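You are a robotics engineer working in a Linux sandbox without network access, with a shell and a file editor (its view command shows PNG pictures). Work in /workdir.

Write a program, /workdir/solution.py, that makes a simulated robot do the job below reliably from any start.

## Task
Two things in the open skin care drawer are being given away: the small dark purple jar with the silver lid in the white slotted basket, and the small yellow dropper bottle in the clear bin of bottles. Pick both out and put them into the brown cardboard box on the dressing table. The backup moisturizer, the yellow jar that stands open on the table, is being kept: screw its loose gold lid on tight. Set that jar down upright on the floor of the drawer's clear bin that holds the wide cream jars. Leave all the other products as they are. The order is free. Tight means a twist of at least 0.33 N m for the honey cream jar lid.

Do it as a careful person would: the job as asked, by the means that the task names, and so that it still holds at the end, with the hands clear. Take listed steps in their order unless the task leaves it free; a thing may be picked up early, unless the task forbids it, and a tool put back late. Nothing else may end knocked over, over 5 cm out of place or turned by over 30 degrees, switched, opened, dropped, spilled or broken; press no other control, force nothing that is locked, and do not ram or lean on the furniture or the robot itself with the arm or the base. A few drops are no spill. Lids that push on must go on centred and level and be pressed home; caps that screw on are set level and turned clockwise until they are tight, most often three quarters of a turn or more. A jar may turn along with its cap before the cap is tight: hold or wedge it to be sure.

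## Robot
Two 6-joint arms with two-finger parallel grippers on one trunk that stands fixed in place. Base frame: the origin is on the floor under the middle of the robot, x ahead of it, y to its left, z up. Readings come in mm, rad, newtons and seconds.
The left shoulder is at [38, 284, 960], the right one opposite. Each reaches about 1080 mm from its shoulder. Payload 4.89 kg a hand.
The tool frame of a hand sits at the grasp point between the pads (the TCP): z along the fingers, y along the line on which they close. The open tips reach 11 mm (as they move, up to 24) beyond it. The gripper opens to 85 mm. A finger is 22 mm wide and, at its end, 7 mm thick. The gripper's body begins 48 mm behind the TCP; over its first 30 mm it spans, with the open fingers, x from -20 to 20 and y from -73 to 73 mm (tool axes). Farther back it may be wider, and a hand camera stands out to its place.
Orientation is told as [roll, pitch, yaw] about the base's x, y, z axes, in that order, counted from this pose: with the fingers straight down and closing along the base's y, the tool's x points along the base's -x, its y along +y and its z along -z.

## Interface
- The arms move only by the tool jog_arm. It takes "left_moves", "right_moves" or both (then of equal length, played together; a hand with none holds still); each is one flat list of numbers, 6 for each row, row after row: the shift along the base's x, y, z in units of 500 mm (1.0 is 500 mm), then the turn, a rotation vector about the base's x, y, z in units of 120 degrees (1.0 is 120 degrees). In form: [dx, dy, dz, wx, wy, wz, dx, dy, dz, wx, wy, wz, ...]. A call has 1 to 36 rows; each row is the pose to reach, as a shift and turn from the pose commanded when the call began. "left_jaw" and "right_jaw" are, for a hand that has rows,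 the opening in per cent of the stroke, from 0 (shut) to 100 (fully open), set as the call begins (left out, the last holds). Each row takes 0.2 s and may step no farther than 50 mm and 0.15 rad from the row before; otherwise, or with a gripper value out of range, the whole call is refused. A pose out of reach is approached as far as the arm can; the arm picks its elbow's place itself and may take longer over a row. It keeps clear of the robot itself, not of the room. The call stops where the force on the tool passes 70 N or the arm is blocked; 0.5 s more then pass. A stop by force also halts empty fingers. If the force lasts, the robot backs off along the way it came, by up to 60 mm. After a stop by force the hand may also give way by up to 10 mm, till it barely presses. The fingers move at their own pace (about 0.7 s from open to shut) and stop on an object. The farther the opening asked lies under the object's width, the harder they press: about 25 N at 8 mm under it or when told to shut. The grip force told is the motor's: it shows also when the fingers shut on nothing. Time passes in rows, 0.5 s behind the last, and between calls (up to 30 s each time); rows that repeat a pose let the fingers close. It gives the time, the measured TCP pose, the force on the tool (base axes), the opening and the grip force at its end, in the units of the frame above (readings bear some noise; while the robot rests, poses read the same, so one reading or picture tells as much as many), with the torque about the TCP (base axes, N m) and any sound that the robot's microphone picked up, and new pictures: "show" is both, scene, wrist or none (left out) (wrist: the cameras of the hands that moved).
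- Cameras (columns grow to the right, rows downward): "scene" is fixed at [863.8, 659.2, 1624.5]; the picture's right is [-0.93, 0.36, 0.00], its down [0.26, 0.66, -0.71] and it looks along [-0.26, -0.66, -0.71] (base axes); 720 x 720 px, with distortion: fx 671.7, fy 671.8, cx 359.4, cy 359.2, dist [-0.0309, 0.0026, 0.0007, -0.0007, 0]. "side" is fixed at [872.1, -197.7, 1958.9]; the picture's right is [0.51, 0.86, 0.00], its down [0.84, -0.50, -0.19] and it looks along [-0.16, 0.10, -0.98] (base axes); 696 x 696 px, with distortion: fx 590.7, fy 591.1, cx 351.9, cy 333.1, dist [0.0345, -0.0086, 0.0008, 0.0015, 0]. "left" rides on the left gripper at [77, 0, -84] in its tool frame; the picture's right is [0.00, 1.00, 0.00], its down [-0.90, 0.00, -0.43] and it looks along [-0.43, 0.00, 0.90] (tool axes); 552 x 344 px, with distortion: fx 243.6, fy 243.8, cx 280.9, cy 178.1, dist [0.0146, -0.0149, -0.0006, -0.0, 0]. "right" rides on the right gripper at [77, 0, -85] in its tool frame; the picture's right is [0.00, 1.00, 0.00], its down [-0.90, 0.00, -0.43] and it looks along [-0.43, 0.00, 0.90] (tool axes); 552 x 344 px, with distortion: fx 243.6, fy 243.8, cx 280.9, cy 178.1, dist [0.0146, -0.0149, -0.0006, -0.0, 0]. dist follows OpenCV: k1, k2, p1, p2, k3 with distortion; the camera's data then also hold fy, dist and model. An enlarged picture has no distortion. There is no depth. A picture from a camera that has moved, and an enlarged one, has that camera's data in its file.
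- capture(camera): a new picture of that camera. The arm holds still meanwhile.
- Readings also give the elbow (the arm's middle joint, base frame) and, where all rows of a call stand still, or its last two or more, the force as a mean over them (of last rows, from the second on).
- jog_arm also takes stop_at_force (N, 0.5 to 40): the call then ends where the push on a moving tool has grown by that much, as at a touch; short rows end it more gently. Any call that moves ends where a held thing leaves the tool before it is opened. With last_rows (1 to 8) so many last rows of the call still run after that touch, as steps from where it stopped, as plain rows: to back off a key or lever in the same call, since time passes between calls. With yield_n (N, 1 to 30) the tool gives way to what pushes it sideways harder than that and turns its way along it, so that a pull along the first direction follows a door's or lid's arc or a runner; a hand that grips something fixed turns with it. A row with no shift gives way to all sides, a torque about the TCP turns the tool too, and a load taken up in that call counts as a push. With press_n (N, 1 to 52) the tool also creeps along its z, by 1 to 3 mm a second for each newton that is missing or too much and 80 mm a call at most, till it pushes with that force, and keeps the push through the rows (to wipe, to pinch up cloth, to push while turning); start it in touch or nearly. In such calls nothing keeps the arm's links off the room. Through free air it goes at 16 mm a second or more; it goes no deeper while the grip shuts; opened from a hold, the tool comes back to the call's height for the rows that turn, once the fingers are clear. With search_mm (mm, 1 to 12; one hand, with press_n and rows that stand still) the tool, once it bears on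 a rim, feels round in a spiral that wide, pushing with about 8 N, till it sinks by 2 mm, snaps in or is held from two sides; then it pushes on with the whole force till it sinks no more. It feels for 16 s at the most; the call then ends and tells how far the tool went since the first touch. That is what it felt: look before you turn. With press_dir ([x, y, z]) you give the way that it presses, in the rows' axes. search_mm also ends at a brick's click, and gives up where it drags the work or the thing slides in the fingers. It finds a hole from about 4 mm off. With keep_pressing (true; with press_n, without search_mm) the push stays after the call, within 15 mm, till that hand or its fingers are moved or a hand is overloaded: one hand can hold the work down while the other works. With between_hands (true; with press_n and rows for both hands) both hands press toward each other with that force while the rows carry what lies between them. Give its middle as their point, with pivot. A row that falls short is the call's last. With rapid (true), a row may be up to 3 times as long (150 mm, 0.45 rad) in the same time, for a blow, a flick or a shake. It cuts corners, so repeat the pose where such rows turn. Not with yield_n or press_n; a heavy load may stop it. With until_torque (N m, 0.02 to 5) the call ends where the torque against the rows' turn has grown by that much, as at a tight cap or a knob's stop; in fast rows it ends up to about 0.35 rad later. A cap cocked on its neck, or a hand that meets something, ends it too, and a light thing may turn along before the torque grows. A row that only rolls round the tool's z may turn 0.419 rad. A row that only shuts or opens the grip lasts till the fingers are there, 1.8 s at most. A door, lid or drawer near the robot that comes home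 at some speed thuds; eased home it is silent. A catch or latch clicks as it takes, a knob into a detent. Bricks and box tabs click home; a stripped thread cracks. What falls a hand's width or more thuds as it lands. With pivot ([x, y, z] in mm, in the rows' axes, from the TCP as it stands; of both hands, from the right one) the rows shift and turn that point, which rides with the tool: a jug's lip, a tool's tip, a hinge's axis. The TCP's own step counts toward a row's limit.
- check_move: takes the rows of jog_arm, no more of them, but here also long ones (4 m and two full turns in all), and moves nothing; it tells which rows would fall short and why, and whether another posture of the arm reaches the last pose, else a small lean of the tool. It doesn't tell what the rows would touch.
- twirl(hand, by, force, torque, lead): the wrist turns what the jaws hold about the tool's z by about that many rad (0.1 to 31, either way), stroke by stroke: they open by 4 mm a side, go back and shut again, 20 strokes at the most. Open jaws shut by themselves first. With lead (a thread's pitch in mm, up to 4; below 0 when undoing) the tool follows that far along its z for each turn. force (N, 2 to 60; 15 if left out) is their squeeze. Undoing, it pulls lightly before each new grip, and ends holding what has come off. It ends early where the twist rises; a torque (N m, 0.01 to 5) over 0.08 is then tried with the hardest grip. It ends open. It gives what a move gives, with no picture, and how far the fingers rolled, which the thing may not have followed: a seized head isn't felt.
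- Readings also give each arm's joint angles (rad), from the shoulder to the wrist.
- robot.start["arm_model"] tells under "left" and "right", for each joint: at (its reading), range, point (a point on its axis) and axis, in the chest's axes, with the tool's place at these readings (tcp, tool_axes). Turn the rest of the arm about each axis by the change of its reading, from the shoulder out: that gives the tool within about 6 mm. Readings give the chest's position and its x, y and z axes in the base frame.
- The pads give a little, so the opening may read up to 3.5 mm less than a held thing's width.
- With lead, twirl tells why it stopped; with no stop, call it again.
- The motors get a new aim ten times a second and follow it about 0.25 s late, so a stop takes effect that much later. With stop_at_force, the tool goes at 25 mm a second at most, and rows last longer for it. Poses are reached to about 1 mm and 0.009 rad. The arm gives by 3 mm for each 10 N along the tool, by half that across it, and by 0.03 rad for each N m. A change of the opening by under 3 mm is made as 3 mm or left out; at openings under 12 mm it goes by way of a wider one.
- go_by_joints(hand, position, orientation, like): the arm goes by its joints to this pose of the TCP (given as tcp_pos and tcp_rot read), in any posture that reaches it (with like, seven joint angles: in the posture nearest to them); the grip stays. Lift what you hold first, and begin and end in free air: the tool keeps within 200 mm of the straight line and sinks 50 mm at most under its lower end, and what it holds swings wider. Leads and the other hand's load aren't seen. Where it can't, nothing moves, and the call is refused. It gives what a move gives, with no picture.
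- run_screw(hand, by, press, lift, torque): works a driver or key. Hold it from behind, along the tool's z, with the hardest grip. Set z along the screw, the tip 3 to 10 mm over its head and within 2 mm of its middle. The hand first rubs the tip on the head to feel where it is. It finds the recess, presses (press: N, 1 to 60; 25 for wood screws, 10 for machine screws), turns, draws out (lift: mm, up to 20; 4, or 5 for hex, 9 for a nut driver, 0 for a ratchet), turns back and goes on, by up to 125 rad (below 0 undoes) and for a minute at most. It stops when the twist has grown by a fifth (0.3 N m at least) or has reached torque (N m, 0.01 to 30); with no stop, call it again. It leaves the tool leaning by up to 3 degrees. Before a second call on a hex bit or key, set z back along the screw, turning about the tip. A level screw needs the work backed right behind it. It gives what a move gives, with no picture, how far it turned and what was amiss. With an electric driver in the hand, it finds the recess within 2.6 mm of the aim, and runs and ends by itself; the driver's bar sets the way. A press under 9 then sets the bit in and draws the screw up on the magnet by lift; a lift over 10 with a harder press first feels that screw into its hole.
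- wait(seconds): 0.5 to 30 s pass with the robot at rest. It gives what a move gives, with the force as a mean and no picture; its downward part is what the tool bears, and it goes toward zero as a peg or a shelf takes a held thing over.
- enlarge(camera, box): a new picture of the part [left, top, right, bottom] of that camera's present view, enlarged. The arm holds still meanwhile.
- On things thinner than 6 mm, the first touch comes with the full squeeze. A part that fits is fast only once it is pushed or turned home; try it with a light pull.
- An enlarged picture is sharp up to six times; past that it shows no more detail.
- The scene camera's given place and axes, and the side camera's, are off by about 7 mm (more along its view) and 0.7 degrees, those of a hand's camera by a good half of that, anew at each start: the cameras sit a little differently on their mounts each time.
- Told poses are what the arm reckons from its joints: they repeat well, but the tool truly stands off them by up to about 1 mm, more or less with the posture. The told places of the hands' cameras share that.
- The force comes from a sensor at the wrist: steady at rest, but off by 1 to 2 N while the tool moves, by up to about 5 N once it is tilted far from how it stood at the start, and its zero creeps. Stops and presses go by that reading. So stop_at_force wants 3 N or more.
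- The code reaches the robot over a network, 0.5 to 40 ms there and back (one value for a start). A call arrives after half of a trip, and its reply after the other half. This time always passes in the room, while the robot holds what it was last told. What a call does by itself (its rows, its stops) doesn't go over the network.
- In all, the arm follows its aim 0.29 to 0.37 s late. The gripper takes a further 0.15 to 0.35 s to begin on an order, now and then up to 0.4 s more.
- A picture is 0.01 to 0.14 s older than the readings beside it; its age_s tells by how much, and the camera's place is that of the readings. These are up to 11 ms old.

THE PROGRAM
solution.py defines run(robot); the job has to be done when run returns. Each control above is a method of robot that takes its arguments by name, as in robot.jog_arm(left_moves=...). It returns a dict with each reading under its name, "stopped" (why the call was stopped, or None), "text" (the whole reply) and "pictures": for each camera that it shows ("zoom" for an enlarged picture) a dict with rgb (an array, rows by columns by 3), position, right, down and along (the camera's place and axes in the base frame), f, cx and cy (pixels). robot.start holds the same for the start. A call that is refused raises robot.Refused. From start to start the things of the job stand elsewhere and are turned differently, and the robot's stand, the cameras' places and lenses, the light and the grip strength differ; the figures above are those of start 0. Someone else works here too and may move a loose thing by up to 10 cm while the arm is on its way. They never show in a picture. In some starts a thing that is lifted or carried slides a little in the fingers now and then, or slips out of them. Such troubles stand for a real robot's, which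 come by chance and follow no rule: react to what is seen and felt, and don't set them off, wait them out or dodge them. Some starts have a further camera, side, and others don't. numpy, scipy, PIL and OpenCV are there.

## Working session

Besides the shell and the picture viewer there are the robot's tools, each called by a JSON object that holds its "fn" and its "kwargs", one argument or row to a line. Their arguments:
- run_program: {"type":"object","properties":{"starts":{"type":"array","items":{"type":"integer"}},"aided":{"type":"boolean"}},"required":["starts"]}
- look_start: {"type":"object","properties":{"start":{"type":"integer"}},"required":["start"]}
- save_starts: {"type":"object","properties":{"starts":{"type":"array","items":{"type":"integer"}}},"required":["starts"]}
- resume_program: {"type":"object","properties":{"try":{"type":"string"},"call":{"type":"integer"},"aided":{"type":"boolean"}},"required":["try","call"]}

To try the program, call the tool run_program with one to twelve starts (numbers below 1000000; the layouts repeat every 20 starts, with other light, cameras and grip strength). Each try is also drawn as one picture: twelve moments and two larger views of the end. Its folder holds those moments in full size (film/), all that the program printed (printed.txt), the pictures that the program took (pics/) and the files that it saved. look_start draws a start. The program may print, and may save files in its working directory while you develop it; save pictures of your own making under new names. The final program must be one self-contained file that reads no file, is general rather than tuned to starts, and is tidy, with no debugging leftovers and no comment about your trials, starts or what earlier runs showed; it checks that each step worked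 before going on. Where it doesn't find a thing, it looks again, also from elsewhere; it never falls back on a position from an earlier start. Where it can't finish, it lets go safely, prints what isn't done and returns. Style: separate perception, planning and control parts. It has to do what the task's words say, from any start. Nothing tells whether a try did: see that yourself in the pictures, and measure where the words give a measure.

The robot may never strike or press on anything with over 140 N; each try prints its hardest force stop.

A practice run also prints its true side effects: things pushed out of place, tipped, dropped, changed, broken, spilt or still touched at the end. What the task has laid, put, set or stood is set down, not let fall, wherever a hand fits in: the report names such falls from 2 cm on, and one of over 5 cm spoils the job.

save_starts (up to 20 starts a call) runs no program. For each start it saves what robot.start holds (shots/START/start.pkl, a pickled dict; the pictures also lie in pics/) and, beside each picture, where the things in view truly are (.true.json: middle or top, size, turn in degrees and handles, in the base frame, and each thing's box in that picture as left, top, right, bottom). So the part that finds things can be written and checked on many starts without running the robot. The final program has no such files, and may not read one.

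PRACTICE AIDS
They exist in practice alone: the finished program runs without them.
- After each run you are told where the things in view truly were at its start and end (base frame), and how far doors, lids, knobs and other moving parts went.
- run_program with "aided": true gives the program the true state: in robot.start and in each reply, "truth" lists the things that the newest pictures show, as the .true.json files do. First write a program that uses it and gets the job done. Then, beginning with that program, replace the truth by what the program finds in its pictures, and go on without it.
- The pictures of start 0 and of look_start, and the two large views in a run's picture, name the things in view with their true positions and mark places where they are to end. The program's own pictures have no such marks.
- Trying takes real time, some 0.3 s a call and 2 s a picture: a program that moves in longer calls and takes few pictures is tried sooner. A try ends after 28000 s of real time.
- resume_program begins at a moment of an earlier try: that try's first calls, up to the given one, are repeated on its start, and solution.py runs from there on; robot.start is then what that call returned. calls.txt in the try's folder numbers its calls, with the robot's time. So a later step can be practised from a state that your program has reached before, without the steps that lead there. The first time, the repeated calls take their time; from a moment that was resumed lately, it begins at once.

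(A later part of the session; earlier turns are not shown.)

```bash
cd /workdir && cat src/e_ctl.py src/d_plan.py; cat dev/tail.py dev/off.py dev/sub.py dev/build.sh
```

```text
# ======================================================================================
# Control: one arm's moves, looks and grips
# ======================================================================================

class Arm:
    ROWS_PER_CALL = 36

    def __init__(self, robot, side, readings):
        self.robot, self.side, self.readings = robot, side, readings
        self.sign = 1 if side == "left" else -1
        shoulder = np.add(robot.start["chest position"], robot.start["arm_model"][side]["point"][0])
        self.reach, self.eye = Reach(shoulder, self.sign), Eye()
        self.rest = Pose(shoulder[:2] + [430, 0], 1100, 0.0)
        self.grasp, self.held_width = None, 0.0

    def read(self, name):
        return np.array(self.readings[f"{self.side}_{name}"], float)

    @property
    def width(self):
        return float(self.read("width"))

    @property
    def pose(self):
        position, joints = self.read("tcp_pos"), self.read("joint angles")
        roll, pitch, yaw = self.read("tcp_rot")
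        wound = self.sign * (joints[6] - joints[0])
        yaw += 2 * np.pi * np.round((wound - yaw) / (2 * np.pi))
        return Pose(position, position[2], yaw, -pitch, roll)

    @property
    def stride(self):
        return 25.0 if self.grasp else 35.0

    def look(self):
        picture = self.robot.capture(camera=self.side)["pictures"][self.side]
        return View(picture, self.eye, self.pose, hand_blocks(self.width))

    def weigh(self):
        """The weight on the wrist in newtons, counted from the sensor's own zero."""
        self.readings.update(self.robot.wait(seconds=1.0))
        return -self.read("wrist_force")[2]

    def jog(self, origin, poses, **options):
        """Plays one call of rows. Tells why it stopped, if it did."""
        rows = [np.r_[(pose.position - origin.position) / 500,
                      Rotation.from_matrix(pose.rotation @ origin.rotation.T).as_rotvec()
                      / np.radians(120)] for pose in poses]
        try:
            reply = self.robot.jog_arm(**{f"{self.side}_moves": np.ravel(rows).tolist()}, **options)
        except self.robot.Refused as refusal:
            raise Trouble(f"the {self.side} arm refused a move: {refusal}") from refusal
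        self.readings.update(reply)
        grasp, stop = self.grasp, reply["stopped"]
        if grasp and (self.width < self.held_width - 5 or "left the tool" in (stop or "")):
            self.set_opening(grasp.opening)
            raise Trouble(f"the {grasp.sighting.product.name} slipped out of the fingers")
        return stop

    def follow(self, goals, turn=0.14, settle=0, **options):
        path = [self.pose]
        for goal in goals:
            path += map(self.reach.within, path[-1].steps_to(goal, self.stride, turn))
        path += [path[-1]] * settle
        for first in range(0, len(path) - 1, self.ROWS_PER_CALL):
            stop = self.jog(path[first], path[first + 1:first + 1 + self.ROWS_PER_CALL], **options)
            if stop:
                return stop
        return None

    def move(self, *goals):
        """Goes through free air, gently if it holds something, and makes sure it arrives."""
        for waypoints in (goals, goals[-1:], goals[-1:]):
            stop = self.follow(waypoints, settle=2)
            if stop:
                raise Trouble(f"the {self.side} arm was stopped: {stop}")
            miss = distance(self.pose.position, goals[-1].position)
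            if miss < 1.5 and self.pose.angle_to(goals[-1]) < 0.1:
                return
        if miss > 5:
            raise Trouble(f"the {self.side} arm falls {miss:.0f} mm short")

    def travel(self, goal, obstacles):
        """Goes over all obstacles to the goal, or as far down towards it as is clear."""
        points = hand_points(self.width)
        if self.grasp:
            points = np.vstack([points, self.grasp.load_points])
        self.move(*plan_route(self.pose, goal, points, obstacles, self.stride - 1))

    def feel(self, goal, force=5.0):
        """Goes slowly to the goal. Tells whether it touched something on the way."""
        return self.follow([goal], stop_at_force=force) is not None

    def set_opening(self, opening):
        self.grasp = None
        share = float(np.clip(100 * opening / FULL_OPENING, 0, 100))
        self.jog(self.pose, [self.pose], **{f"{self.side}_jaw": share})

    def grip(self, width):
        """Closes on something of the given width; opens again if that is not what it meets."""
        opening = self.width
        self.set_opening(width - 9)
        self.held_width = self.width
        if abs(self.held_width - width) > 4.5:
            self.set_opening(opening)
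            raise Trouble(f"the fingers closed to {self.held_width:.0f} mm, not {width:.0f}")

    def pick(self, grasp, obstacles, check):
        """Takes hold of a product. `check` judges a last picture before the hand goes down."""
        sighting = grasp.sighting
        if abs(self.width - grasp.opening) > 2:
            self.set_opening(grasp.opening)
        self.travel(grasp.pose, obstacles)
        if not check(self.look()):
            raise Trouble(f"the {sighting.product.name} is no longer where it was")
        if self.feel(grasp.pose, force=6.0):
            raise Trouble(f"the fingers met something beside the {sighting.product.name}")
        self.grip(sighting.grip_width)
        self.grasp = grasp

    def set_down(self, setting, obstacles):
        """Carries what it holds to its place, and lowers it until it stands."""
        self.travel(setting, obstacles)
        touched = self.feel(setting.raised(-7))
        if not touched or self.pose.z > setting.z + 15:
            raise Blocked(f"the {self.grasp.sighting.product.name} does not come to stand")


# ======================================================================================
# Planning: reach, clearance, and the choice of poses and routes
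# ======================================================================================

GREATEST_RISK = 6.0
TRAVEL_MARGIN = 20.0


class Reach:
    """Where one arm can put its hand."""
    LINKS, SIDE_OFFSET, WRIST, HAND, YAW_RANGE = 817.0, 135.0, 100.0, 242.0, 2.85

    def __init__(self, base, sign):
        self.base, self.sign = base, sign

    def middle_yaw(self, xy):
        """The yaw at which the last joint stands in the middle of its range."""
        offset = xy - self.base[:2]
        return bearing(offset) + self.sign * np.arcsin(self.SIDE_OFFSET / np.linalg.norm(offset))

    def yaws(self, xy):
        return self.middle_yaw(xy) + np.linspace(-self.YAW_RANGE, self.YAW_RANGE, 39)

    def allows(self, pose):
        fingers = pose.rotation[:, 2]
        wrist = pose.position - self.HAND * fingers
        outward = heading(self.middle_yaw(wrist[:2]))
        tilt = np.arctan2(fingers[:2] @ outward, -fingers[2])
        offset = wrist - self.base
        stretch = np.array([offset[:2] @ outward, offset[2]]) - self.WRIST * heading(tilt)
        return np.linalg.norm(stretch) <= 0.975 * self.LINKS

    def within(self, pose):
        """The pose, drawn towards the shoulder as far as it lies out of reach."""
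        inward = -heading(self.middle_yaw(pose.xy))
        nearer = (pose.but(xy=pose.xy + shift * inward) for shift in range(0, 400, 2))
        return next(filter(self.allows, nearer), pose)

    def serves(self, pose):
        """Whether the hand can also rise straight up from a pose, to above the box's rim."""
        return self.allows(pose.but(z=BOX_RIM + 75))

    def covers(self, xy, lean=0.0):
        return self.serves(Pose(xy, TABLE_TOP, self.middle_yaw(xy), lean))


@dataclass(frozen=True)
class Grasp:
    """How a product is taken: the hand's pose, and its opening on the way down."""
    sighting: Sighting
    pose: Pose
    opening: float

    @property
    def load_points(self):
        return (self.sighting.points - self.pose.position) @ self.pose.rotation

    def setting(self, xy, floor, yaw):
        """The pose in which the product stands on a floor."""
        return self.pose.but(xy=xy, z=self.pose.z - self.sighting.foot + floor, yaw=yaw)

    def at(self, xy, floor):
        """The same grasp of the product, were it to stand elsewhere."""
        return Grasp(replace(self.sighting, xy=xy, foot=floor),
                     self.setting(xy, floor, self.pose.yaw), self.opening)


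def gaps(points, obstacle):
    """How far points keep off an obstacle; below zero where they are in it."""
    beside, above = -obstacle.footprint.depth(points[..., :2]), points[..., 2] - obstacle.top
    return np.where((beside > 0) & (above > 0), np.hypot(beside, above), np.maximum(beside, above))


def risk(points, obstacles):
    """A cost for sets of points: 1 for each obstacle touched, falling off fast with the gap."""
    total = np.zeros(points.shape[:-2])
    for obstacle in obstacles:
        gap = gaps(points, obstacle).min(axis=-1)
        total += np.exp(-np.maximum(gap, -20) / 3) + 0.02 * np.exp(-np.maximum(gap, 0) / 20)
    return total


def nearby(obstacles, xy, radius):
    return [obstacle for obstacle in obstacles if obstacle.footprint.depth(xy) > -radius]


def viewpoint(reach, target, yaw, lean, span, ahead):
    """The pose from which the camera sees a target `span` away, at a slope `ahead` of the
    fingers' direction, or the nearest pose within reach."""
    aim = CAMERA_PLACE + span * np.array([-ahead, 0.0, 1.0])
    position = Pose(target, target[2], yaw, lean).place(-aim)
    return reach.within(Pose(position, position[2], yaw, lean))


def close_viewpoints(reach, xy, yaw_now):
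    """Two looks from opposite sides, in which errors of the camera's seat cancel."""
    yaws = reach.middle_yaw(xy) + np.array([-np.pi / 2, np.pi / 2])
    return [viewpoint(reach, np.append(xy, 790), yaw, 0.0, 230, 0.14)
            for yaw in sorted(yaws, key=lambda yaw: abs(yaw - yaw_now))]


def plan_grasp(reach, sighting, obstacles):
    """The grasp from above that keeps the hand best clear of everything."""
    obstacles, width = nearby(obstacles, sighting.xy, 150), sighting.grip_width
    yaws = reach.yaws(sighting.xy)
    if not sighting.standing:
        turns = sighting.across + np.pi / 2 + np.pi * np.arange(-2, 2)
        yaws = turns[(turns >= yaws[0]) & (turns <= yaws[-1])]
    best, least = None, GREATEST_RISK
    for lean in (0.0, 0.15, -0.15, 0.3, -0.3, 0.45, -0.45):
        z = sighting.tip_height + tip_reach(width) * np.cos(lean) + 11 * abs(np.sin(lean))
        poses = [Pose(sighting.xy, z, yaw, lean) for yaw in yaws]
        poses = [pose for pose in poses if reach.serves(pose)]
        for opening in np.minimum(width + np.array([10, 14, 20, 28]), FULL_OPENING):
            hand = hand_points(opening)
            for pose in poses:
                cost = (risk(pose.place(hand), obstacles) + np.exp((width - opening) / 5)
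                        + 3 * abs(lean) + 0.002 * abs(pose.yaw - reach.middle_yaw(pose.xy)))
                if cost < least:
                    best, least = Grasp(sighting, pose, opening), cost
        if least < 0.45:
            break
    if best is None:
        raise Trouble(f"the fingers find no room around the {sighting.product.name}")
    return best


def plan_setting(reach, grasp, place, obstacles):
    """The best pose to set a held product down in a place, and the opening to let go there."""
    spots, floor = place.spots(grasp.sighting.product), place.floor
    spots = np.array([spot for spot in spots if reach.covers(spot, abs(grasp.pose.lean))])
    if len(spots) == 0:
        raise Trouble(f"no spot for the {grasp.sighting.product.name} is within reach")
    obstacles = [obstacle for obstacle in nearby(obstacles, spots.mean(axis=0), 250)
                 if obstacle.top > floor]
    spots = np.c_[spots, np.zeros(len(spots))]
    load = grasp.setting((0, 0), floor, 0.0).place(grasp.load_points)
    load_risk = risk(load + spots[:, None], obstacles)
    roomiest = np.argsort(load_risk)[:200]
    spots, load_risk = spots[roomiest], load_risk[roomiest]
    opening = grasp.sighting.grip_width + 8
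    best, least = None, GREATEST_RISK
    for yaw in reach.yaws(spots[0, :2]):
        hand = grasp.setting((0, 0), floor, yaw).place(hand_points(opening))
        costs = load_risk + risk(hand + spots[:, None], obstacles)
        for spot, cost in zip(spots, costs + 0.002 * abs(yaw - grasp.pose.yaw)):
            if cost < least and reach.serves(grasp.setting(spot, floor, yaw)):
                best, least = grasp.setting(spot, floor, yaw), cost
    if best is None:
        raise Trouble(f"there is no room to set the {grasp.sighting.product.name} down")
    return best, opening


def clear_height(pose, tool_points, obstacles):
    """The lowest TCP height at which the hand stays over all that it is near."""
    points = pose.but(z=0).place(tool_points)
    heights = [TABLE_TOP - points[:, 2].min()]
    for obstacle in nearby(obstacles, pose.xy, 150):
        near = obstacle.footprint.depth(points[:, :2]) > -TRAVEL_MARGIN
        if near.any():
            heights.append(obstacle.top - points[near, 2].min())
    return max(heights) + TRAVEL_MARGIN


def plan_route(start, goal, tool_points, obstacles, stride):
    """Waypoints in a low arch over all obstacles, to the goal or to just clear above it."""
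    crossing = [start, *start.steps_to(goal, stride, 0.13)]
    clear = [clear_height(pose, tool_points, obstacles) for pose in crossing]
    early = ndimage.maximum_filter1d(clear, 3)
    arch = np.minimum(np.maximum.accumulate(early), np.maximum.accumulate(early[::-1])[::-1])
    return [*(pose.but(z=max(pose.z, height)) for pose, height in zip(crossing, arch)),
            goal.but(z=max(goal.z, clear[-1]))]


def table_place(site, product, spots, merit, reaches):
    """The free spot of highest merit that all given arms can serve. `merit` rates the room
    around the spots."""
    room = np.min([-footprint.depth(spots) for footprint, _ in site.obstacles(product)], axis=0)
    free = np.minimum(room, site.bare.depth(spots)) > product.radius + 5
    for index in np.argsort(-merit(room)):
        if free[index] and all(reach.covers(spots[index]) for reach in reaches):
            return Place(Disc(spots[index], product.radius), TABLE_TOP)
    raise Trouble(f"the table has no free spot for the {product.name}")


def plan_relay(site, product, reaches):
    """Where to leave a product for the time being: well inside the bare table."""
    spots = site.bare.patch.xy[::3, ::3].reshape(-1, 2)
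    return table_place(site, product, spots,
                       lambda room: np.minimum(room, site.bare.depth(spots)), reaches)


def plan_workplace(site, reaches):
    """Where to close the jar: at the table's front edge, with room for a hand on each side."""
    table = site.table
    spots = np.array([table.point(55 - table.size[0] / 2, across)
                      for across in np.arange(-500, 500, 5)])
    return table_place(site, OPEN_JAR, spots,
                       lambda room: np.minimum(room, 130) - 0.1 * np.abs(spots[:, 1]), reaches)


def side_hold(xy, table):
    """The pose that holds the jar's body from the robot's side, low enough to leave its lid
    free. The camera then hangs in front of the table's edge."""
    yaw = table.yaw + 0.26
    return Pose(xy - 9 * heading(yaw), TABLE_TOP + 18, yaw, lean=1.31)


# ---------------- development only ----------------
import pickle, time, traceback
np.set_printoptions(suppress=True, precision=2, linewidth=200, legacy='1.25')
NAMES = {"open jar": "honey cream jar", "closed jar": "honey cream jar", "gold lid": "honey cream jar lid",
         "purple jar": "retinol cream jar", "yellow dropper bottle": "glow oil bottle"}
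_run = run
def run(robot):
    LOG = open('log.txt', 'w'); D = []; T = {t['name']: t for t in robot.start.get('truth', [])}; last = {}; jobs = []
    def log(*a): print(*a, file=LOG, flush=True)
    globals()['log'] = log
    class Proxy:
        start, Refused = robot.start, robot.Refused
        n = 0
        def __getattr__(self, k):
            f = getattr(robot, k)
            def g(**kw):
                r = f(**kw); Proxy.n += 1; last['r'] = r
                T.update({t['name']: t for t in r.get('truth', [])})
                return r
            return g
    jog, look, rec, init = Arm.jog, Arm.look, Job.recover, Job.__init__
    def jog2(self, origin, poses, **o):
        try: return jog(self, origin, poses, **o)
        finally:
            p = self.pose; r = last['r']
            extra = [l[:150] for l in r['text'].split('\n') if l and not l.startswith(('left', 'right', 'chest', 'time'))]
            log(Proxy.n, r.get('time'), self.side, len(poses), {k: round(v, 2) for k, v in o.items()}, p.position, np.array([p.yaw, p.lean, p.roll]), 'miss %.1f' % distance(p.position, poses[-1].position), 'w', self.width, 'g', self.read('grasp_force'), 'F', self.read('wrist_force'), 'T', self.read('wrist_torque'), *extra)
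    def look2(self):
        v = look(self); r = last['r']; import sys
        f = sys._getframe(1); tags = []
        while f and len(tags) < 4:
            if f.f_code.co_name not in ('<lambda>', '<listcomp>'): tags.append(f.f_code.co_name)
            f = f.f_back
        v.index = len(D)
        D.append(dict(r['pictures'][self.side], tag='/'.join(t for t in tags if t not in ('look_from', 'look_over')), side=self.side, tcp=(self.pose.position, self.pose.rotation), width=self.width,
                      blocks=hand_blocks(self.width), truth={t['name']: t for t in r.get('truth', [])}, T={k: T[k] for k in set(NAMES.values()) | {'give-away box'} if k in T}))
        log(Proxy.n, '  PIC', v.index, D[-1]['tag'])
        return v
    def rec2(self, t): log('TROUBLE', t); print('@', Proxy.n, 'pic', len(D), end=' '); return rec(self, t)
    def init2(self, r): init(self, r); jobs.append(self)
    Arm.jog, Arm.look, Job.recover, Job.__init__ = jog2, look2, rec2, init2
    def wrap(name, show):
        f = globals()[name]
        def g(*a, **k):
            t = time.process_time(); r = f(*a, **k); log('   ', name, '%.1fs' % (time.process_time() - t), show(r, *a)); return r
        globals()[name] = g
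    def sight(r, product, views, *a):
        if r is None: return f'{product.name} None'
        t = T.get(NAMES[product.name]); e = '' if t is None else f"err {r.xy - t['centre'][:2]} dz {r.foot - t['foot_top_z'][0]:.0f} tilt {t.get('tilt')}"
        return f'{product.name} pics {[v.index for v in views]} {r.xy} foot {r.foot} across {r.across} {e}'
    wrap('find_standing', sight); wrap('find_fallen', sight)
    wrap('still_there', lambda r, s, v: f'{s.product.name} {r} score {refine(s, [v], 3, 0)[0]:.2f}')
    weigh = Arm.weigh
    def weigh2(self): w = weigh(self); log(Proxy.n, '  WEIGH', w); return w
    Arm.weigh = weigh2
    wrap('find_box', lambda r, *a: r and f"{r.centre} {np.degrees(r.yaw):.1f} true {T.get('give-away box', {}).get('centre')} {T.get('give-away box', {}).get('yaw')}")
    wrap('best_outline', lambda r, *a: f'{r[0]:.2f} {r[1]} {r[2]:.3f}')
    wrap('find_round_tops', lambda r, *a: len(r))
    wrap('plan_grasp', lambda r, *a: f'{r.pose.position} yaw {r.pose.yaw:.2f} lean {r.pose.lean} opening {r.opening}')
    wrap('plan_setting', lambda r, *a: f'{r[0].position} yaw {r[0].yaw:.2f}')
    wrap('table_place', lambda r, *a: r.footprint.centre)
    try:
        if 'dev_run' in globals(): dev_run(Proxy())
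        else: _run(Proxy())
    except Exception: print(traceback.format_exc()[-900:])
    finally:
        eyes = {a.side: vars(a.eye) for a in (jobs[0].left, jobs[0].right)}
        log('eyes', eyes)
        pickle.dump((D, T, eyes), open('data.pkl', 'wb'))
import pickle,glob,sys,time,numpy as np
np.set_printoptions(suppress=True,precision=2,linewidth=200,legacy='1.25')
for _f in sorted(glob.glob('/workdir/src/[a-d]_*.py')): exec(compile(open(_f).read(),_f,'exec'))
sys.path.insert(0,'/workdir/dev')
from dsheet import sheet
J,L,P,Y,B='honey cream jar','honey cream jar lid','retinol cream jar','glow oil bottle','give-away box'
class TP:
    def __init__(s,t): s.position,s.rotation=t
    def place(s,p): return s.position+p@s.rotation.T
def load(f,seat=True):
    D,T,*E=pickle.load(open(f if f.endswith('pkl') else f+'/data.pkl','rb')); eyes={'left':Eye(),'right':Eye()}; V=[]
    if E and seat:
        for k in eyes: vars(eyes[k]).update(E[0][k])
    for i,d in enumerate(D):
        v=View(d,eyes[d['side']],TP(d['tcp']),d.get('blocks') or hand_blocks(d['width'])); v.tag,v.truth,v.side,v.T,v.index,v.tcp=d['tag'],d['truth'],d['side'],d.get('T'),i,d['tcp'][0]; V.append(v)
    T0={}
    for v in V[:12][::-1]: T0.update(v.truth)
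    return V,T0,eyes
def sub(f,a,b):
    f={'A':'a_head','B':'b_see','C':'c_find','D':'d_plan','E':'e_ctl','F':'f_job'}.get(f,f); f=f if '.' in f else f'/workdir/src/{f}.py'
    s=open(f).read(); assert s.count(a)==1,(f,a,s.count(a)); open(f,'w').write(s.replace(a,b))
#!/bin/bash
cd /workdir; cat src/[a-f]_*.py "$@" > solution.py; python -m py_compile solution.py && wc -l solution.py
```

```bash
cd /workdir && cat src/b_see.py; ls runs | head -50
```

```text
# ======================================================================================
# Perception: pictures, the cameras' calibration, and the search for outlines
# ======================================================================================

class Eye:
    """What has been learnt about one hand's camera: its seat and its colour cast."""

    def __init__(self):
        self.shift, self.turn, self.cast = np.zeros(3), np.zeros(3), np.zeros(3, np.float32)

    def calibrate(self, views):
        """Takes the grey of the room as white, and seats the camera so that rays meet."""
        greys = np.concatenate([v.levels[v.clear & (v.rgb.max(axis=2) < 245)] for v in views])
        self.cast = np.median(greys - greys[:, 1:2], axis=0)
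        first, second, rays_a, rays_b = matched_rays(views)
        tools = np.array([v.tool for v in views])
        origins = np.array([v.told_origin for v in views])

        def misfit(seat):
            turns = tools @ Rotation.from_rotvec(seat[3:]).as_matrix() @ tools.transpose(0, 2, 1)
            places = origins + tools @ seat[:3]
            gap, range_a, range_b = ray_gaps(
                places[first], np.einsum("nij,nj->ni", turns[first], rays_a),
                places[second], np.einsum("nij,nj->ni", turns[second], rays_b))
            return np.r_[gap / (0.5 + 0.002 * np.hypot(range_a, range_b)), seat / spread]

        spread, seat = np.repeat([3.0, 0.006], 3), np.zeros(6)
        for tolerance in (5.0, 2.0, 1.0):
            seat = optimize.least_squares(misfit, seat, loss="cauchy", f_scale=tolerance,
                                          x_scale=spread).x
        self.shift, self.turn = seat[:3], seat[3:]


class View:
    """One picture of a hand's camera."""

    def __init__(self, picture, eye, pose, hand):
        self.eye, self.tool, self.rgb = eye, pose.rotation, np.asarray(picture["rgb"], np.uint8)
        self.told_origin = np.array(picture["position"], float)
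        self.told_axes = np.array([picture[k] for k in ("right", "down", "along")], float)
        self.focal = np.array([picture["f"], picture.get("fy", picture["f"])])
        self.middle = np.array([picture["cx"], picture["cy"]])
        self.distortion = np.array(picture.get("dist", np.zeros(5)), float)
        self.levels = np.log(self.rgb.astype(np.float32) + 8)
        hidden = np.any([self.silhouette(pose.place(block)) for block in hand], axis=0)
        self.clear = cv2.dilate(hidden.astype(np.uint8), np.ones((21, 21), np.uint8)) == 0

    @property
    def origin(self):
        return self.told_origin + self.tool @ self.eye.shift

    @property
    def axes(self):
        turn = self.tool @ Rotation.from_rotvec(self.eye.turn).as_matrix() @ self.tool.T
        return self.told_axes @ turn.T

    def project(self, points):
        local = (points - self.origin) @ self.axes.T
        depth = np.maximum(local[..., 2], 1.0)
        x, y = local[..., 0] / depth, local[..., 1] / depth
        k1, k2, p1, p2, k3 = self.distortion
        r2 = np.minimum(x * x + y * y, 2.2)
        gain = 1 + r2 * (k1 + r2 * (k2 + r2 * k3))
        bent = np.stack([x * gain + 2 * p1 * x * y + p2 * (r2 + 2 * x * x),
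                         y * gain + 2 * p2 * x * y + p1 * (r2 + 2 * y * y)], axis=-1)
        return (bent * self.focal + self.middle).astype(np.float32)

    def silhouette(self, corners):
        mask = np.zeros(self.rgb.shape[:2], np.uint8)
        cv2.fillConvexPoly(mask, cv2.convexHull(self.project(corners).astype(np.int32)), 1)
        return mask > 0

    def told_rays(self, pixels):
        matrix = np.vstack([np.c_[np.diag(self.focal), self.middle], [0, 0, 1]])
        flat = cv2.undistortPoints(np.float64(pixels)[:, None], matrix, self.distortion)[:, 0]
        rays = np.c_[flat, np.ones(len(flat))] @ self.told_axes
        return rays / np.linalg.norm(rays, axis=1, keepdims=True)

    def sample(self, points):
        """White-balanced log colours at a grid of points, and which of them are in view."""
        pixels = self.project(points)
        levels = cv2.remap(self.levels, pixels, None, cv2.INTER_LINEAR,
                           borderMode=cv2.BORDER_REPLICATE)
        seen = cv2.remap(self.clear.astype(np.uint8), pixels, None, cv2.INTER_NEAREST)
        return levels - self.eye.cast, seen > 0


def ray_gaps(origin_a, rays_a, origin_b, rays_b):
    """How far pairs of rays miss each other, and how far along each they come closest."""
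    base, normal = origin_b - origin_a, np.cross(rays_a, rays_b)
    square = np.sum(normal ** 2, axis=-1) + 1e-12
    return (np.sum(base * normal, axis=-1) / np.sqrt(square),
            np.sum(np.cross(base, rays_b) * normal, axis=-1) / square,
            np.sum(np.cross(base, rays_a) * normal, axis=-1) / square)


def matched_rays(views):
    """Pairs of rays from two views that show the same detail, with the views' numbers."""
    sift = cv2.SIFT_create(contrastThreshold=0.01, enable_precise_upscale=True)
    features, pairs = [], []
    for view in views:
        grey = cv2.cvtColor(view.rgb, cv2.COLOR_RGB2GRAY)
        points, descriptors = sift.detectAndCompute(grey, view.clear.astype(np.uint8))
        features.append((view.told_rays([p.pt for p in points]), descriptors))
    for a in range(len(views)):
        for b in range(a):
            found = cv2.BFMatcher().knnMatch(features[a][1], features[b][1], k=2)
            found = [best for best, rival in found if best.distance < 0.8 * rival.distance]
            rays_a = features[a][0][[m.queryIdx for m in found]]
            rays_b = features[b][0][[m.trainIdx for m in found]]
            gap, range_a, range_b = ray_gaps(views[a].told_origin, rays_a,
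                                             views[b].told_origin, rays_b)
            height = views[a].told_origin[2] + range_a * rays_a[:, 2]
            good = ((np.abs(gap) < 12 + 0.02 * range_a) & (np.minimum(range_a, range_b) > 130)
                    & (height > -150) & (height < COUNTER_TOP + 20)
                    & (np.sum(rays_a * rays_b, axis=1) < np.cos(0.03)))
            pairs.append((np.full(good.sum(), a), np.full(good.sum(), b),
                          rays_a[good], rays_b[good]))
    return [np.concatenate(column) for column in zip(*pairs)]


def hue_and_chroma(levels):
    """Hue in degrees (0 lemon, 45 brown, 90 magenta red, 180 blue) and its strength."""
    red, blue = levels[..., 0] - levels[..., 1], levels[..., 2] - levels[..., 1]
    return np.degrees(np.arctan2(red, -blue)), np.hypot(red, blue)


def colour(hues, chromas):
    def test(levels):
        hue, chroma = hue_and_chroma(levels)
        return ((hue >= hues[0]) & (hue <= hues[1])
                & (chroma >= chromas[0]) & (chroma <= chromas[1]))
    return test


YELLOW = colour((-15, 31), (0.12, 9.0))
AMBER = colour((5, 33), (0.42, 9.0))
CARDBOARD = colour((32, 50), (0.28, 0.8))
SILVER = colour((-180, 180), (0.0, 0.2))
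PURPLE = colour((135, 180), (0.11, 9.0))


def coverage(views, patch, height, test):
    """For each point of a level patch: the views that show a colour there, and that see it."""
    hits, count = np.zeros(patch.shape), np.zeros(patch.shape)
    for view in views:
        levels, seen = view.sample(patch.at(height))
        hits += seen & test(cv2.GaussianBlur(levels, (0, 0), 0.8))
        count += seen
    return hits, count


def edge_field(views, patch, height):
    """The edges at one height on which the views agree, as squared complex normals."""
    total, count = np.zeros(patch.shape, np.complex64), np.zeros(patch.shape, np.float32)
    points = patch.at(height)
    for view in views:
        levels, seen = view.sample(points)
        seen = cv2.erode(seen.astype(np.uint8), np.ones((5, 5), np.uint8))
        levels = cv2.GaussianBlur(levels, (0, 0), 0.7)
        slope = cv2.Sobel(levels, cv2.CV_32F, 0, 1) + 1j * cv2.Sobel(levels, cv2.CV_32F, 1, 0)
        edges = (slope * slope).sum(axis=2) / 192
        strength = np.abs(edges)
        around = cv2.GaussianBlur(strength, (0, 0), max(2.5, 2.0 / patch.step))
        total += seen * edges / (strength + 0.7 * around + 1e-4 * min(patch.step, 1.0))
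        count += seen
    return total / np.maximum(count + 0.25, 1.25) * 1.25


def circle(radius):
    """An outline: its points and their normals, as complex numbers."""
    normals = np.exp(2j * np.pi * np.arange(240) / 240)
    return radius * normals, normals


def stroke(start, end):
    points = np.linspace(start, end, int(2 * abs(end - start)) + 2)
    return points, np.full(len(points), 1j * (end - start) / abs(end - start))


def joined(outlines, yaw=0.0):
    return tuple(np.concatenate(column) * np.exp(1j * yaw) for column in zip(*outlines))


def frame(size, yaw, corner=0.0):
    """The straight sides of a rectangle with rounded corners."""
    x, y = size[0] / 2, size[1] / 2
    return joined([stroke(s * x - 1j * (y - corner), s * x + 1j * (y - corner)) for s in (-1, 1)]
                  + [stroke(corner - x + 1j * s * y, x - corner + 1j * s * y) for s in (-1, 1)],
                  yaw)


def outline_scores(views, patch, heights, outlines):
    """How well each outline, centred on each point of the patch at each height, lies on edges."""
    extent = np.max([[np.abs(p.real).max(), np.abs(p.imag).max()] for p, _ in outlines], axis=0)
    border = np.ceil(extent / patch.step).astype(int) + 3
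    wide = Patch(patch.centre, (np.array(patch.shape) // 2 + border - 0.5) * patch.step,
                 patch.step)
    shape = [fft.next_fast_len(n) for n in wide.shape]
    kernels = []
    for points, normals in outlines:
        kernel, cells = np.zeros(shape, np.complex64), points / patch.step
        rows, columns = np.floor(cells.real).astype(int), np.floor(cells.imag).astype(int)
        for i, j in np.ndindex(2, 2):
            share = (1 - abs(rows + i - cells.real)) * (1 - abs(columns + j - cells.imag))
            np.add.at(kernel, (rows + i, columns + j), share * normals ** 2 / len(points))
        kernels.append(np.conj(fft.fft2(kernel)))
    inner = tuple(slice(b, b + n) for b, n in zip(border, patch.shape))
    scores = np.empty((len(heights), len(outlines), *patch.shape), np.float32)
    for h, height in enumerate(heights):
        spectrum = fft.fft2(edge_field(views, wide, height), shape)
        for k, kernel in enumerate(kernels):
            scores[h, k] = fft.ifft2(spectrum * kernel).real[inner]
    return scores


def peak(scores):
    return np.unravel_index(np.argmax(scores), scores.shape)
020_start0
020_start21
020_start22
020_start24
020_start25
020_start33
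020_start34
020_start9
021_start34
022_start24
022_start25
022_start3
022_start32
022_start34
022_start9
023_start32
024_start9
025_start32
026_start9
027_start101
027_start102
027_start106
027_start107
027_start108
027_start110
027_start111
027_start113
027_start115
027_start32
028_start106
029_start100
029_start103
029_start104
029_start105
029_start109
029_start111
029_start112
029_start114
029_start116
029_start117
029_start118
029_start119
```

```bash
cd /workdir && cut -c1-230 runs/029_start103/log.txt | sed -n 28,125p; cat runs/029_start103/printed.txt | head -20
```

```text
21 49.5 left 16 {} [ 596.5  290.4 1013.3] [ 1.5  -0.25 -0.  ] miss 0.5 w 85.3 g 0.0 F [ 0.3 -0.5 -0.3] T [ 0.09  0.02 -0.01]
22   PIC 9 survey_drawer/do
23 54.0 left 19 {} [ 528.8  251.2 1007.2] [-0.   0.2  0. ] miss 0.6 w 85.3 g 0.1 F [ 0.7  0.4 -0.3] T [-0.05  0.11 -0.01]
24   PIC 10 survey_drawer/do
25 58.5 left 19 {} [ 596.1  211.2 1013.9] [-1.5  -0.25  0.  ] miss 0.8 w 85.3 g 0.1 F [ 0.1  0.4 -0.1] T [-0.1   0.03  0.01]
26   PIC 11 survey_drawer/do
    best_outline 0.1s 0.48 [593.8 284. ] -0.005
    best_outline 0.1s 0.68 [594.8 248. ] -0.005
    find_round_tops 2.5s 51
    find_standing 0.6s purple jar pics [5, 6, 7, 8, 9, 10, 11] [656.8  127.35] foot 759 across None err [-0.2  -1.65] dz 1 tilt 0
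    find_standing 0.3s yellow dropper bottle pics [5, 6, 7, 8, 9, 10, 11] [716.3  285.85] foot 733.0 across None err [-0.7  -2.15] dz 0 tilt 0
    best_outline 0.0s 0.67 [831.62 247.94] -0.005
    table_place 0.0s [674.98 -47.87]
27 67.2 left 18 {} [ 489.8  419.8 1099.9] [0. 0. 0.] miss 0.2 w 85.3 g 0.1 F [ 0.1 -0.4 -0.6] T [ 0.05  0.02 -0.01]
28 71.6 right 18 {} [ 875.9 -227.   935.9] [-1.45 -0.   -0.01] miss 0.1 w 85.3 g 0.0 F [-0.4 -0.3  0.2] T [ 0.04 -0.06  0.  ]
29   PIC 12 locate/deliver/thread_lid
30 78.1 right 29 {} [ 864.8 -137.7  936.2] [1.69 0.01 0.  ] miss 0.4 w 85.3 g 0.1 F [ 0.4 -0.4  0.4] T [0.05 0.05 0.  ]
31   PIC 13 locate/deliver/thread_lid
    find_standing 0.3s open jar pics [12, 13] [ 870.8 -182. ] foot 760.0 across None err [-0.2 -1. ] dz 0 tilt 0
    plan_grasp 0.0s [ 870.8  -182.    792.33] yaw -0.02 lean 0.0 opening 85.0
    plan_setting 0.0s [674.98 -47.87 792.33] yaw 0.06
32 83.1 right 19 {} [ 870.4 -182.3  831.3] [-0.02 -0.    0.  ] miss 0.6 w 85.3 g 0.0 F [0.5 0.1 0.7] T [0.   0.07 0.01]
33   PIC 14 pick/pick/carry/deliver
    still_there 0.0s open jar True score 0.62
34 85.4 right 2 {'stop_at_force': 6.0} [ 870.5 -182.   791.7] [-0.02 -0.    0.  ] miss 0.7 w 85.3 g 0.0 F [0.2 0.1 0.9] T [0.   0.03 0.01]
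35 87.6 right 1 {'right_jaw': 62.35} [ 870.6 -181.9  792.1] [-0.02 -0.    0.  ] miss 0.4 w 61.5 g 23.6 F [-0.4 -0.9  1. ] T [0.09 0.01 0.02]
36 91.5 right 16 {} [675.3 -47.8 812. ] [ 0.05 -0.   -0.  ] miss 0.5 w 61.5 g 23.2 F [ 0.9 -0.2 -2. ] T [ 0.03  0.12 -0.01]
37 93.3 right 2 {'stop_at_force': 5.0} [675.7 -47.7 791.8] [ 0.06 -0.   -0.  ] miss 6.5 w 61.5 g 23.4 F [ 0.4 -0.3 -1.1] T [0.08 0.02 0.  ] stopped in row 2 (right hand): the force on the tool changed by as much as was asked; the 
38 94.7 right 1 {'right_jaw': 82.35} [675.7 -47.7 792. ] [ 0.06 -0.   -0.  ] miss 0.2 w 70.0 g 0.1 F [ 0.3 -0.5  0.1] T [0.07 0.04 0.01]
39 98.4 right 15 {} [690.7 -89.7 935.8] [-1.22 -0.    0.  ] miss 0.6 w 70.0 g 0.1 F [ 0.8 -1.2 -0.5] T [0.17 0.12 0.  ]
40   PIC 15 locate/deliver/thread_lid
41 104.9 right 29 {} [660.   -5.8 936.3] [ 1.92 -0.   -0.  ] miss 0.3 w 70.0 g 0.0 F [ 0.3 -1.4 -0.6] T [0.2  0.04 0.01]
42   PIC 16 locate/deliver/thread_lid
    find_standing 0.4s open jar pics [15, 16] [675.2 -48.7] foot 760.0 across None err [-0.8 -0.7] dz 0 tilt 0
43 108.0 right 10 {} [ 772.9 -137.9  935.9] [ 1.71 -0.    0.  ] miss 0.4 w 70.0 g 0.0 F [ 0.1 -0.1  0. ] T [0.01 0.02 0.  ]
44   PIC 17 locate/lid_grasp/thread_lid
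45 114.6 right 29 {} [ 784.8 -227.5  936.2] [-1.43  0.    0.  ] miss 0.7 w 70.0 g 0.1 F [ 0.9  0.3 -0.3] T [-0.03  0.14  0.  ]
46   PIC 18 locate/lid_grasp/thread_lid
    find_standing 0.4s gold lid pics [17, 18] [ 779.8 -181. ] foot 760.0 across None err [-0.2 -1. ] dz 0 tilt 0
    plan_grasp 0.0s [ 779.8  -181.    780.33] yaw 0.14 lean 0.0 opening 85.0
47   WEIGH 0.3
48 117.8 right 1 {'right_jaw': 100.0} [ 784.8 -227.4  936.2] [-1.43  0.    0.  ] miss 0.0 w 85.3 g 0.0 F [ 0.8  0.1 -0.1] T [0.   0.13 0.01]
49 122.0 right 17 {} [ 780.4 -180.9  803.3] [ 0.14  0.   -0.01] miss 0.7 w 85.3 g 0.0 F [ 0.5 -0.8  0. ] T [0.1  0.05 0.  ]
50   PIC 19 pick/pick/thread_lid/persist
    still_there 0.0s gold lid True score 0.45
51 123.6 right 1 {'stop_at_force': 6.0} [ 778.9 -180.7  779.6] [0.14 0.01 0.  ] miss 1.2 w 85.3 g 0.1 F [ 0.5 -0.3  0.2] T [0.04 0.07 0.03]
52 126.0 right 1 {'right_jaw': 62.35} [ 778.8 -180.6  779.5] [ 0.15 -0.    0.  ] miss 0.2 w 61.2 g 23.7 F [ 0.5 -0.5  0.1] T [0.07 0.06 0.02]
53 131.8 right 25 {} [675.6 -48.8 840.8] [ 2.65 -0.    0.  ] miss 0.6 w 61.2 g 23.2 F [ 1.2 -1.   0. ] T [0.17 0.16 0.01]
54 133.7 right 2 {'stop_at_force': 5.0} [675.8 -48.9 818.8] [ 2.65 -0.   -0.  ] miss 11.5 w 61.2 g 23.8 F [ 0.6 -1.3  1.5] T [0.21 0.03 0.02] stopped in row 2 (right hand): the force on the tool changed by as much as was asked; th
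55 138.3 right 3 {'press_n': 8, 'search_mm': 5} [677.3 -50.7 813.5] [2.66 0.01 0.01] miss 5.8 w 61.2 g 24.1 F [ 0.7 -0.9  1. ] T [0.15 0.05 0.02] the right tool went since the first touch: [1.2, -1.9, -5.3] stopped in row 3 (right
56 140.2 right 6 {'press_n': 7} [676.3 -50.8 813. ] [1.85 0.01 0.01] miss 1.1 w 61.2 g 23.3 F [-1.2 -1.4  6.9] T [0.06 0.12 0.07]
57 141.6 right 3 {} [676.3 -51.  821.4] [1.85 0.01 0.01] miss 3.6 w 61.2 g 23.3 F [ 0.4 -0.6 -2.4] T [0.09 0.06 0.01]
58 142.9 right 3 {} [676.3 -50.3 825.8] [1.85 0.01 0.01] miss 0.9 w 61.2 g 22.7 F [ 0.6 -0.8 -1.6] T [0.12 0.08 0.01]
59   WEIGH 1.5
TROUBLE the lid has not caught its thread
60 148.9 right 19 {} [ 780.7 -179.   809.2] [0.14 0.01 0.01] miss 9.1 w 61.2 g 23.1 F [-3.6  4.6 15.8] T [0.14 0.09 0.07]
61 150.2 right 3 {} [ 781.3 -179.7  807.7] [0.14 0.01 0.  ] miss 7.6 w 61.2 g 23.5 F [-4.3  7.2 30.2] T [0.27 0.13 0.08]
62 151.6 right 3 {} [ 781.3 -179.7  807.4] [0.14 0.01 0.  ] miss 7.3 w 61.2 g 24.0 F [-3.9 10.6 43.1] T [0.23 0.15 0.05]
63 154.2 right 1 {'right_jaw': 100.0} [ 782.1 -180.6  807.7] [0.14 0.01 0.  ] miss 1.2 w 85.3 g 0.0 F [0.9 0.  0. ] T [0.02 0.14 0.01]
    table_place 0.0s [674.98 -47.87]
64 157.9 right 15 {} [686.9 -94.7 912.4] [-1.22 -0.02 -0.01] miss 24.2 w 85.3 g 0.1 F [ 0.5 -0.9  0.3] T [0.13 0.07 0.  ]
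65 159.2 right 3 {} [690.2 -90.7 936.7] [-1.22 -0.    0.  ] miss 0.9 w 85.3 g 0.1 F [ 0.6 -0.1 -0.4] T [ 0.02  0.08 -0.01]
66   PIC 20 locate/deliver/thread_lid
67 165.8 right 29 {} [659.8  -7.  935.6] [ 1.93 -0.    0.  ] miss 0.5 w 85.3 g 0.0 F [ 0.6 -1.1  0.3] T [0.16 0.08 0.  ]
68   PIC 21 locate/deliver/thread_lid
    find_standing 0.1s open jar None
69 170.6 right 20 {} [ 761.   -49.6 1036.4] [-0.  -0.1 -0. ] miss 1.0 w 85.3 g 0.1 F [ 0.1 -0.3  0.2] T [ 0.04  0.02 -0.01]
70   PIC 22 search/locate
71 174.8 right 17 {} [ 802.6 -139.2 1035.1] [-1.5  -0.24 -0.  ] miss 0.9 w 85.3 g 0.0 F [ 0.  -0.5  0.5] T [0.04 0.01 0.  ]
72   PIC 23 search/locate
73 177.7 right 11 {} [ 793.7 -344.9 1025.4] [-1.5   0.2   0.01] miss 0.9 w 85.3 g 0.0 F [0.2 0.1 0.1] T [-0.02  0.03  0.02]
74   PIC 24 search/locate
75 181.8 right 17 {} [ 680.9 -350.1 1017.1] [ 0.    0.3  -0.01] miss 0.6 w 85.3 g 0.1 F [ 0.3 -0.8 -0.5] T [ 0.13 -0.01  0.05]
76   PIC 25 search/locate
77 186.0 right 17 {} [ 795.  -262.5 1029.5] [1.49 0.15 0.01] miss 0.5 w 85.3 g 0.0 F [-0.1 -0.4  0.2] T [ 0.04 -0.02 -0.02]
78   PIC 26 search/locate
    best_outline 0.1s 0.54 [ 738.43 -546.27] 2.800
    best_outline 0.1s 0.55 [ 739.43 -547.27] 2.820
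    find_box 0.2s [ 739.43 -547.27] 161.6 true [739.0, -546.0, 805.0] -18.0
    find_standing 1.1s open jar pics [22, 23, 24, 25, 26] [ 783.8 -187.5] foot 760.0 across None err [ 0.8 -6.5] dz 0 tilt 0
79 189.8 right 9 {} [ 778.2 -142.9  935.9] [ 1.71  0.   -0.  ] miss 0.4 w 85.3 g 0.0 F [ 1.  -0.3  0.2] T [0.06 0.13 0.01]
80   PIC 27 locate/deliver/thread_lid
81 196.3 right 29 {} [ 789.6 -232.1  936.5] [-1.44 -0.    0.  ] miss 0.5 w 85.3 g 0.2 F [0.2 0.  0.2] T [-0.01  0.02  0.01]
82   PIC 28 locate/deliver/thread_lid
    find_standing 0.4s open jar pics [27, 28] [ 785.8 -188. ] foot 760.0 across None err [ 2.8 -7. ] dz 0 tilt 0
    plan_grasp 0.0s [ 785.8  -188.    792.33] yaw -1.07 lean 0.0 opening 85.0
    plan_setting 0.0s [674.98 -47.87 792.33] yaw -0.99
83 199.3 right 9 {} [ 786.  -187.8  830.4] [-1.07  0.   -0.  ] miss 0.7 w 85.3 g 0.1 F [ 0.9 -0.8  0.1] T [0.1  0.11 0.01]
84   PIC 29 pick/pick/carry/deliver
    still_there 0.0s open jar False score 0.15
TROUBLE the open jar is no longer where it was
85 201.7 right 8 {} [ 791.4 -232.6  936.1] [-1.44  0.    0.  ] miss 0.3 w 85.3 g 0.0 F [ 0.9  0.1 -0.7] T [0.   0.13 0.01]
86   PIC 30 locate/deliver/thread_lid
87 208.2 right 29 {} [ 780.3 -143.9  936.1] [ 1.7  -0.01  0.  ] miss 0.5 w 85.3 g 0.1 F [ 0.4 -0.8  0.4] T [0.12 0.05 0.01]
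88   PIC 31 locate/deliver/thread_lid
    find_standing 0.3s open jar pics [30, 31] [ 785.3 -188. ] foot 760.0 across None err [ 2.3 -7. ] dz 0 tilt 0
    plan_grasp 0.0s [ 785.3  -188.    792.33] yaw -1.22 lean 0.0 opening 85.0
    plan_setting 0.1s [674.98 -47.87 792.33] yaw -1.14
@ 59 pic 20 Trouble: the lid has not caught its thread.
@ 84 pic 30 Trouble: the open jar is no longer where it was.
@ 90 pic 33 Trouble: the open jar is no longer where it was.
@ 96 pic 36 Trouble: the open jar is no longer where it was.
@ 102 pic 39 Trouble: the open jar is no longer where it was.
@ 108 pic 42 Trouble: the open jar is no longer where it was.
@ 114 pic 45 Trouble: the open jar is no longer where it was.
@ 114 pic 45 Trouble: the open jar did not get to its place.
@ 120 pic 48 Trouble: the open jar is no longer where it was.
@ 126 pic 51 Trouble: the open jar is no longer where it was.
@ 132 pic 54 Trouble: the open jar is no longer where it was.
@ 138 pic 57 Trouble: the open jar is no longer where it was.
@ 144 pic 60 Trouble: the open jar is no longer where it was.
@ 150 pic 63 Trouble: the open jar is no longer where it was.
@ 150 pic 63 Trouble: the open jar did not get to its place.
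@ 156 pic 66 Trouble: the open jar is no longer where it was.
@ 162 pic 69 Trouble: the open jar is no longer where it was.
@ 168 pic 72 Trouble: the open jar is no longer where it was.
@ 174 pic 75 Trouble: the open jar is no longer where it was.
@ 180 pic 78 Trouble: the open jar is no longer where it was.
```

```bash
cd /workdir && for d in runs/029_* runs/028_* runs/027_*; do echo $d $(grep WEIGH $d/log.txt | awk '{print $3}' | tr '\n' ' '); done; cat dev/t20.py dev/t21.py
```

```text
runs/029_start100 -0.2 2.7
runs/029_start103 0.3 1.5
runs/029_start104 -0.3 2.1
runs/029_start105 0.4 2.6
runs/029_start109 -0.1 2.0
runs/029_start111 0.3 2.7
runs/029_start112 -0.1 2.4
runs/029_start114 0.2 2.5
runs/029_start116 -0.1 2.3
runs/029_start117 -0.4 -0.6 -0.6 1.9
runs/029_start118 -0.4 2.0
runs/029_start119 -0.7 3.3
runs/028_start106 -0.9 -0.5
runs/027_start101 -0.1 2.1
runs/027_start102 -0.2 2.5
runs/027_start106 0.4 2.3
runs/027_start107 -0.1 2.1
runs/027_start108 0.3 3.1
runs/027_start110 -0.5 1.8
runs/027_start111 0.3 2.8
runs/027_start113 -0.3 2.0
runs/027_start115 -0.7 1.0
runs/027_start32 -0.1 2.1
exec(open('/workdir/dev/off.py').read())
it=[]
V,T,e=load('runs/029_start103')
for i in range(19,29):
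    v=V[i]; print(i,v.tag[:30],[(k[-3:],t['centre'],t.get('tilt'),t.get('yaw')) for k,t in v.truth.items() if k in (J,L)])
for i in (20,27,28,29,144,145): it.append((' %d '%i+V[i].tag[:20],V[i].rgb))
sheet(it,'dev/a.png',3,620)
exec(open('/workdir/dev/off.py').read())
for f in sorted(glob.glob(sys.argv[1])):
    V,T,e=load(f); out=[]
    for a,b in zip(V,V[1:]):
        if a.tag.startswith('locate') and a.tag==b.tag and a.side==b.side and ('tighten' in a.tag or 'keep_' in a.tag and 'thread' not in a.tag) and J in b.truth and (a.index-12)%1==0:
            t=b.truth[J]; xy=np.array(t['centre'][:2]); z=t['foot_top_z'][0]
            if distance((a.tcp+b.tcp)[:2]/2,xy)>25: continue
            out.append('%d:%.2f/%.2f'%(z,refine(Sighting(CLOSED_JAR,xy,z),[a,b],10,4)[0],refine(Sighting(OPEN_JAR,xy,z),[a,b],3,0)[0]))
    print(f[5:],*out)
```

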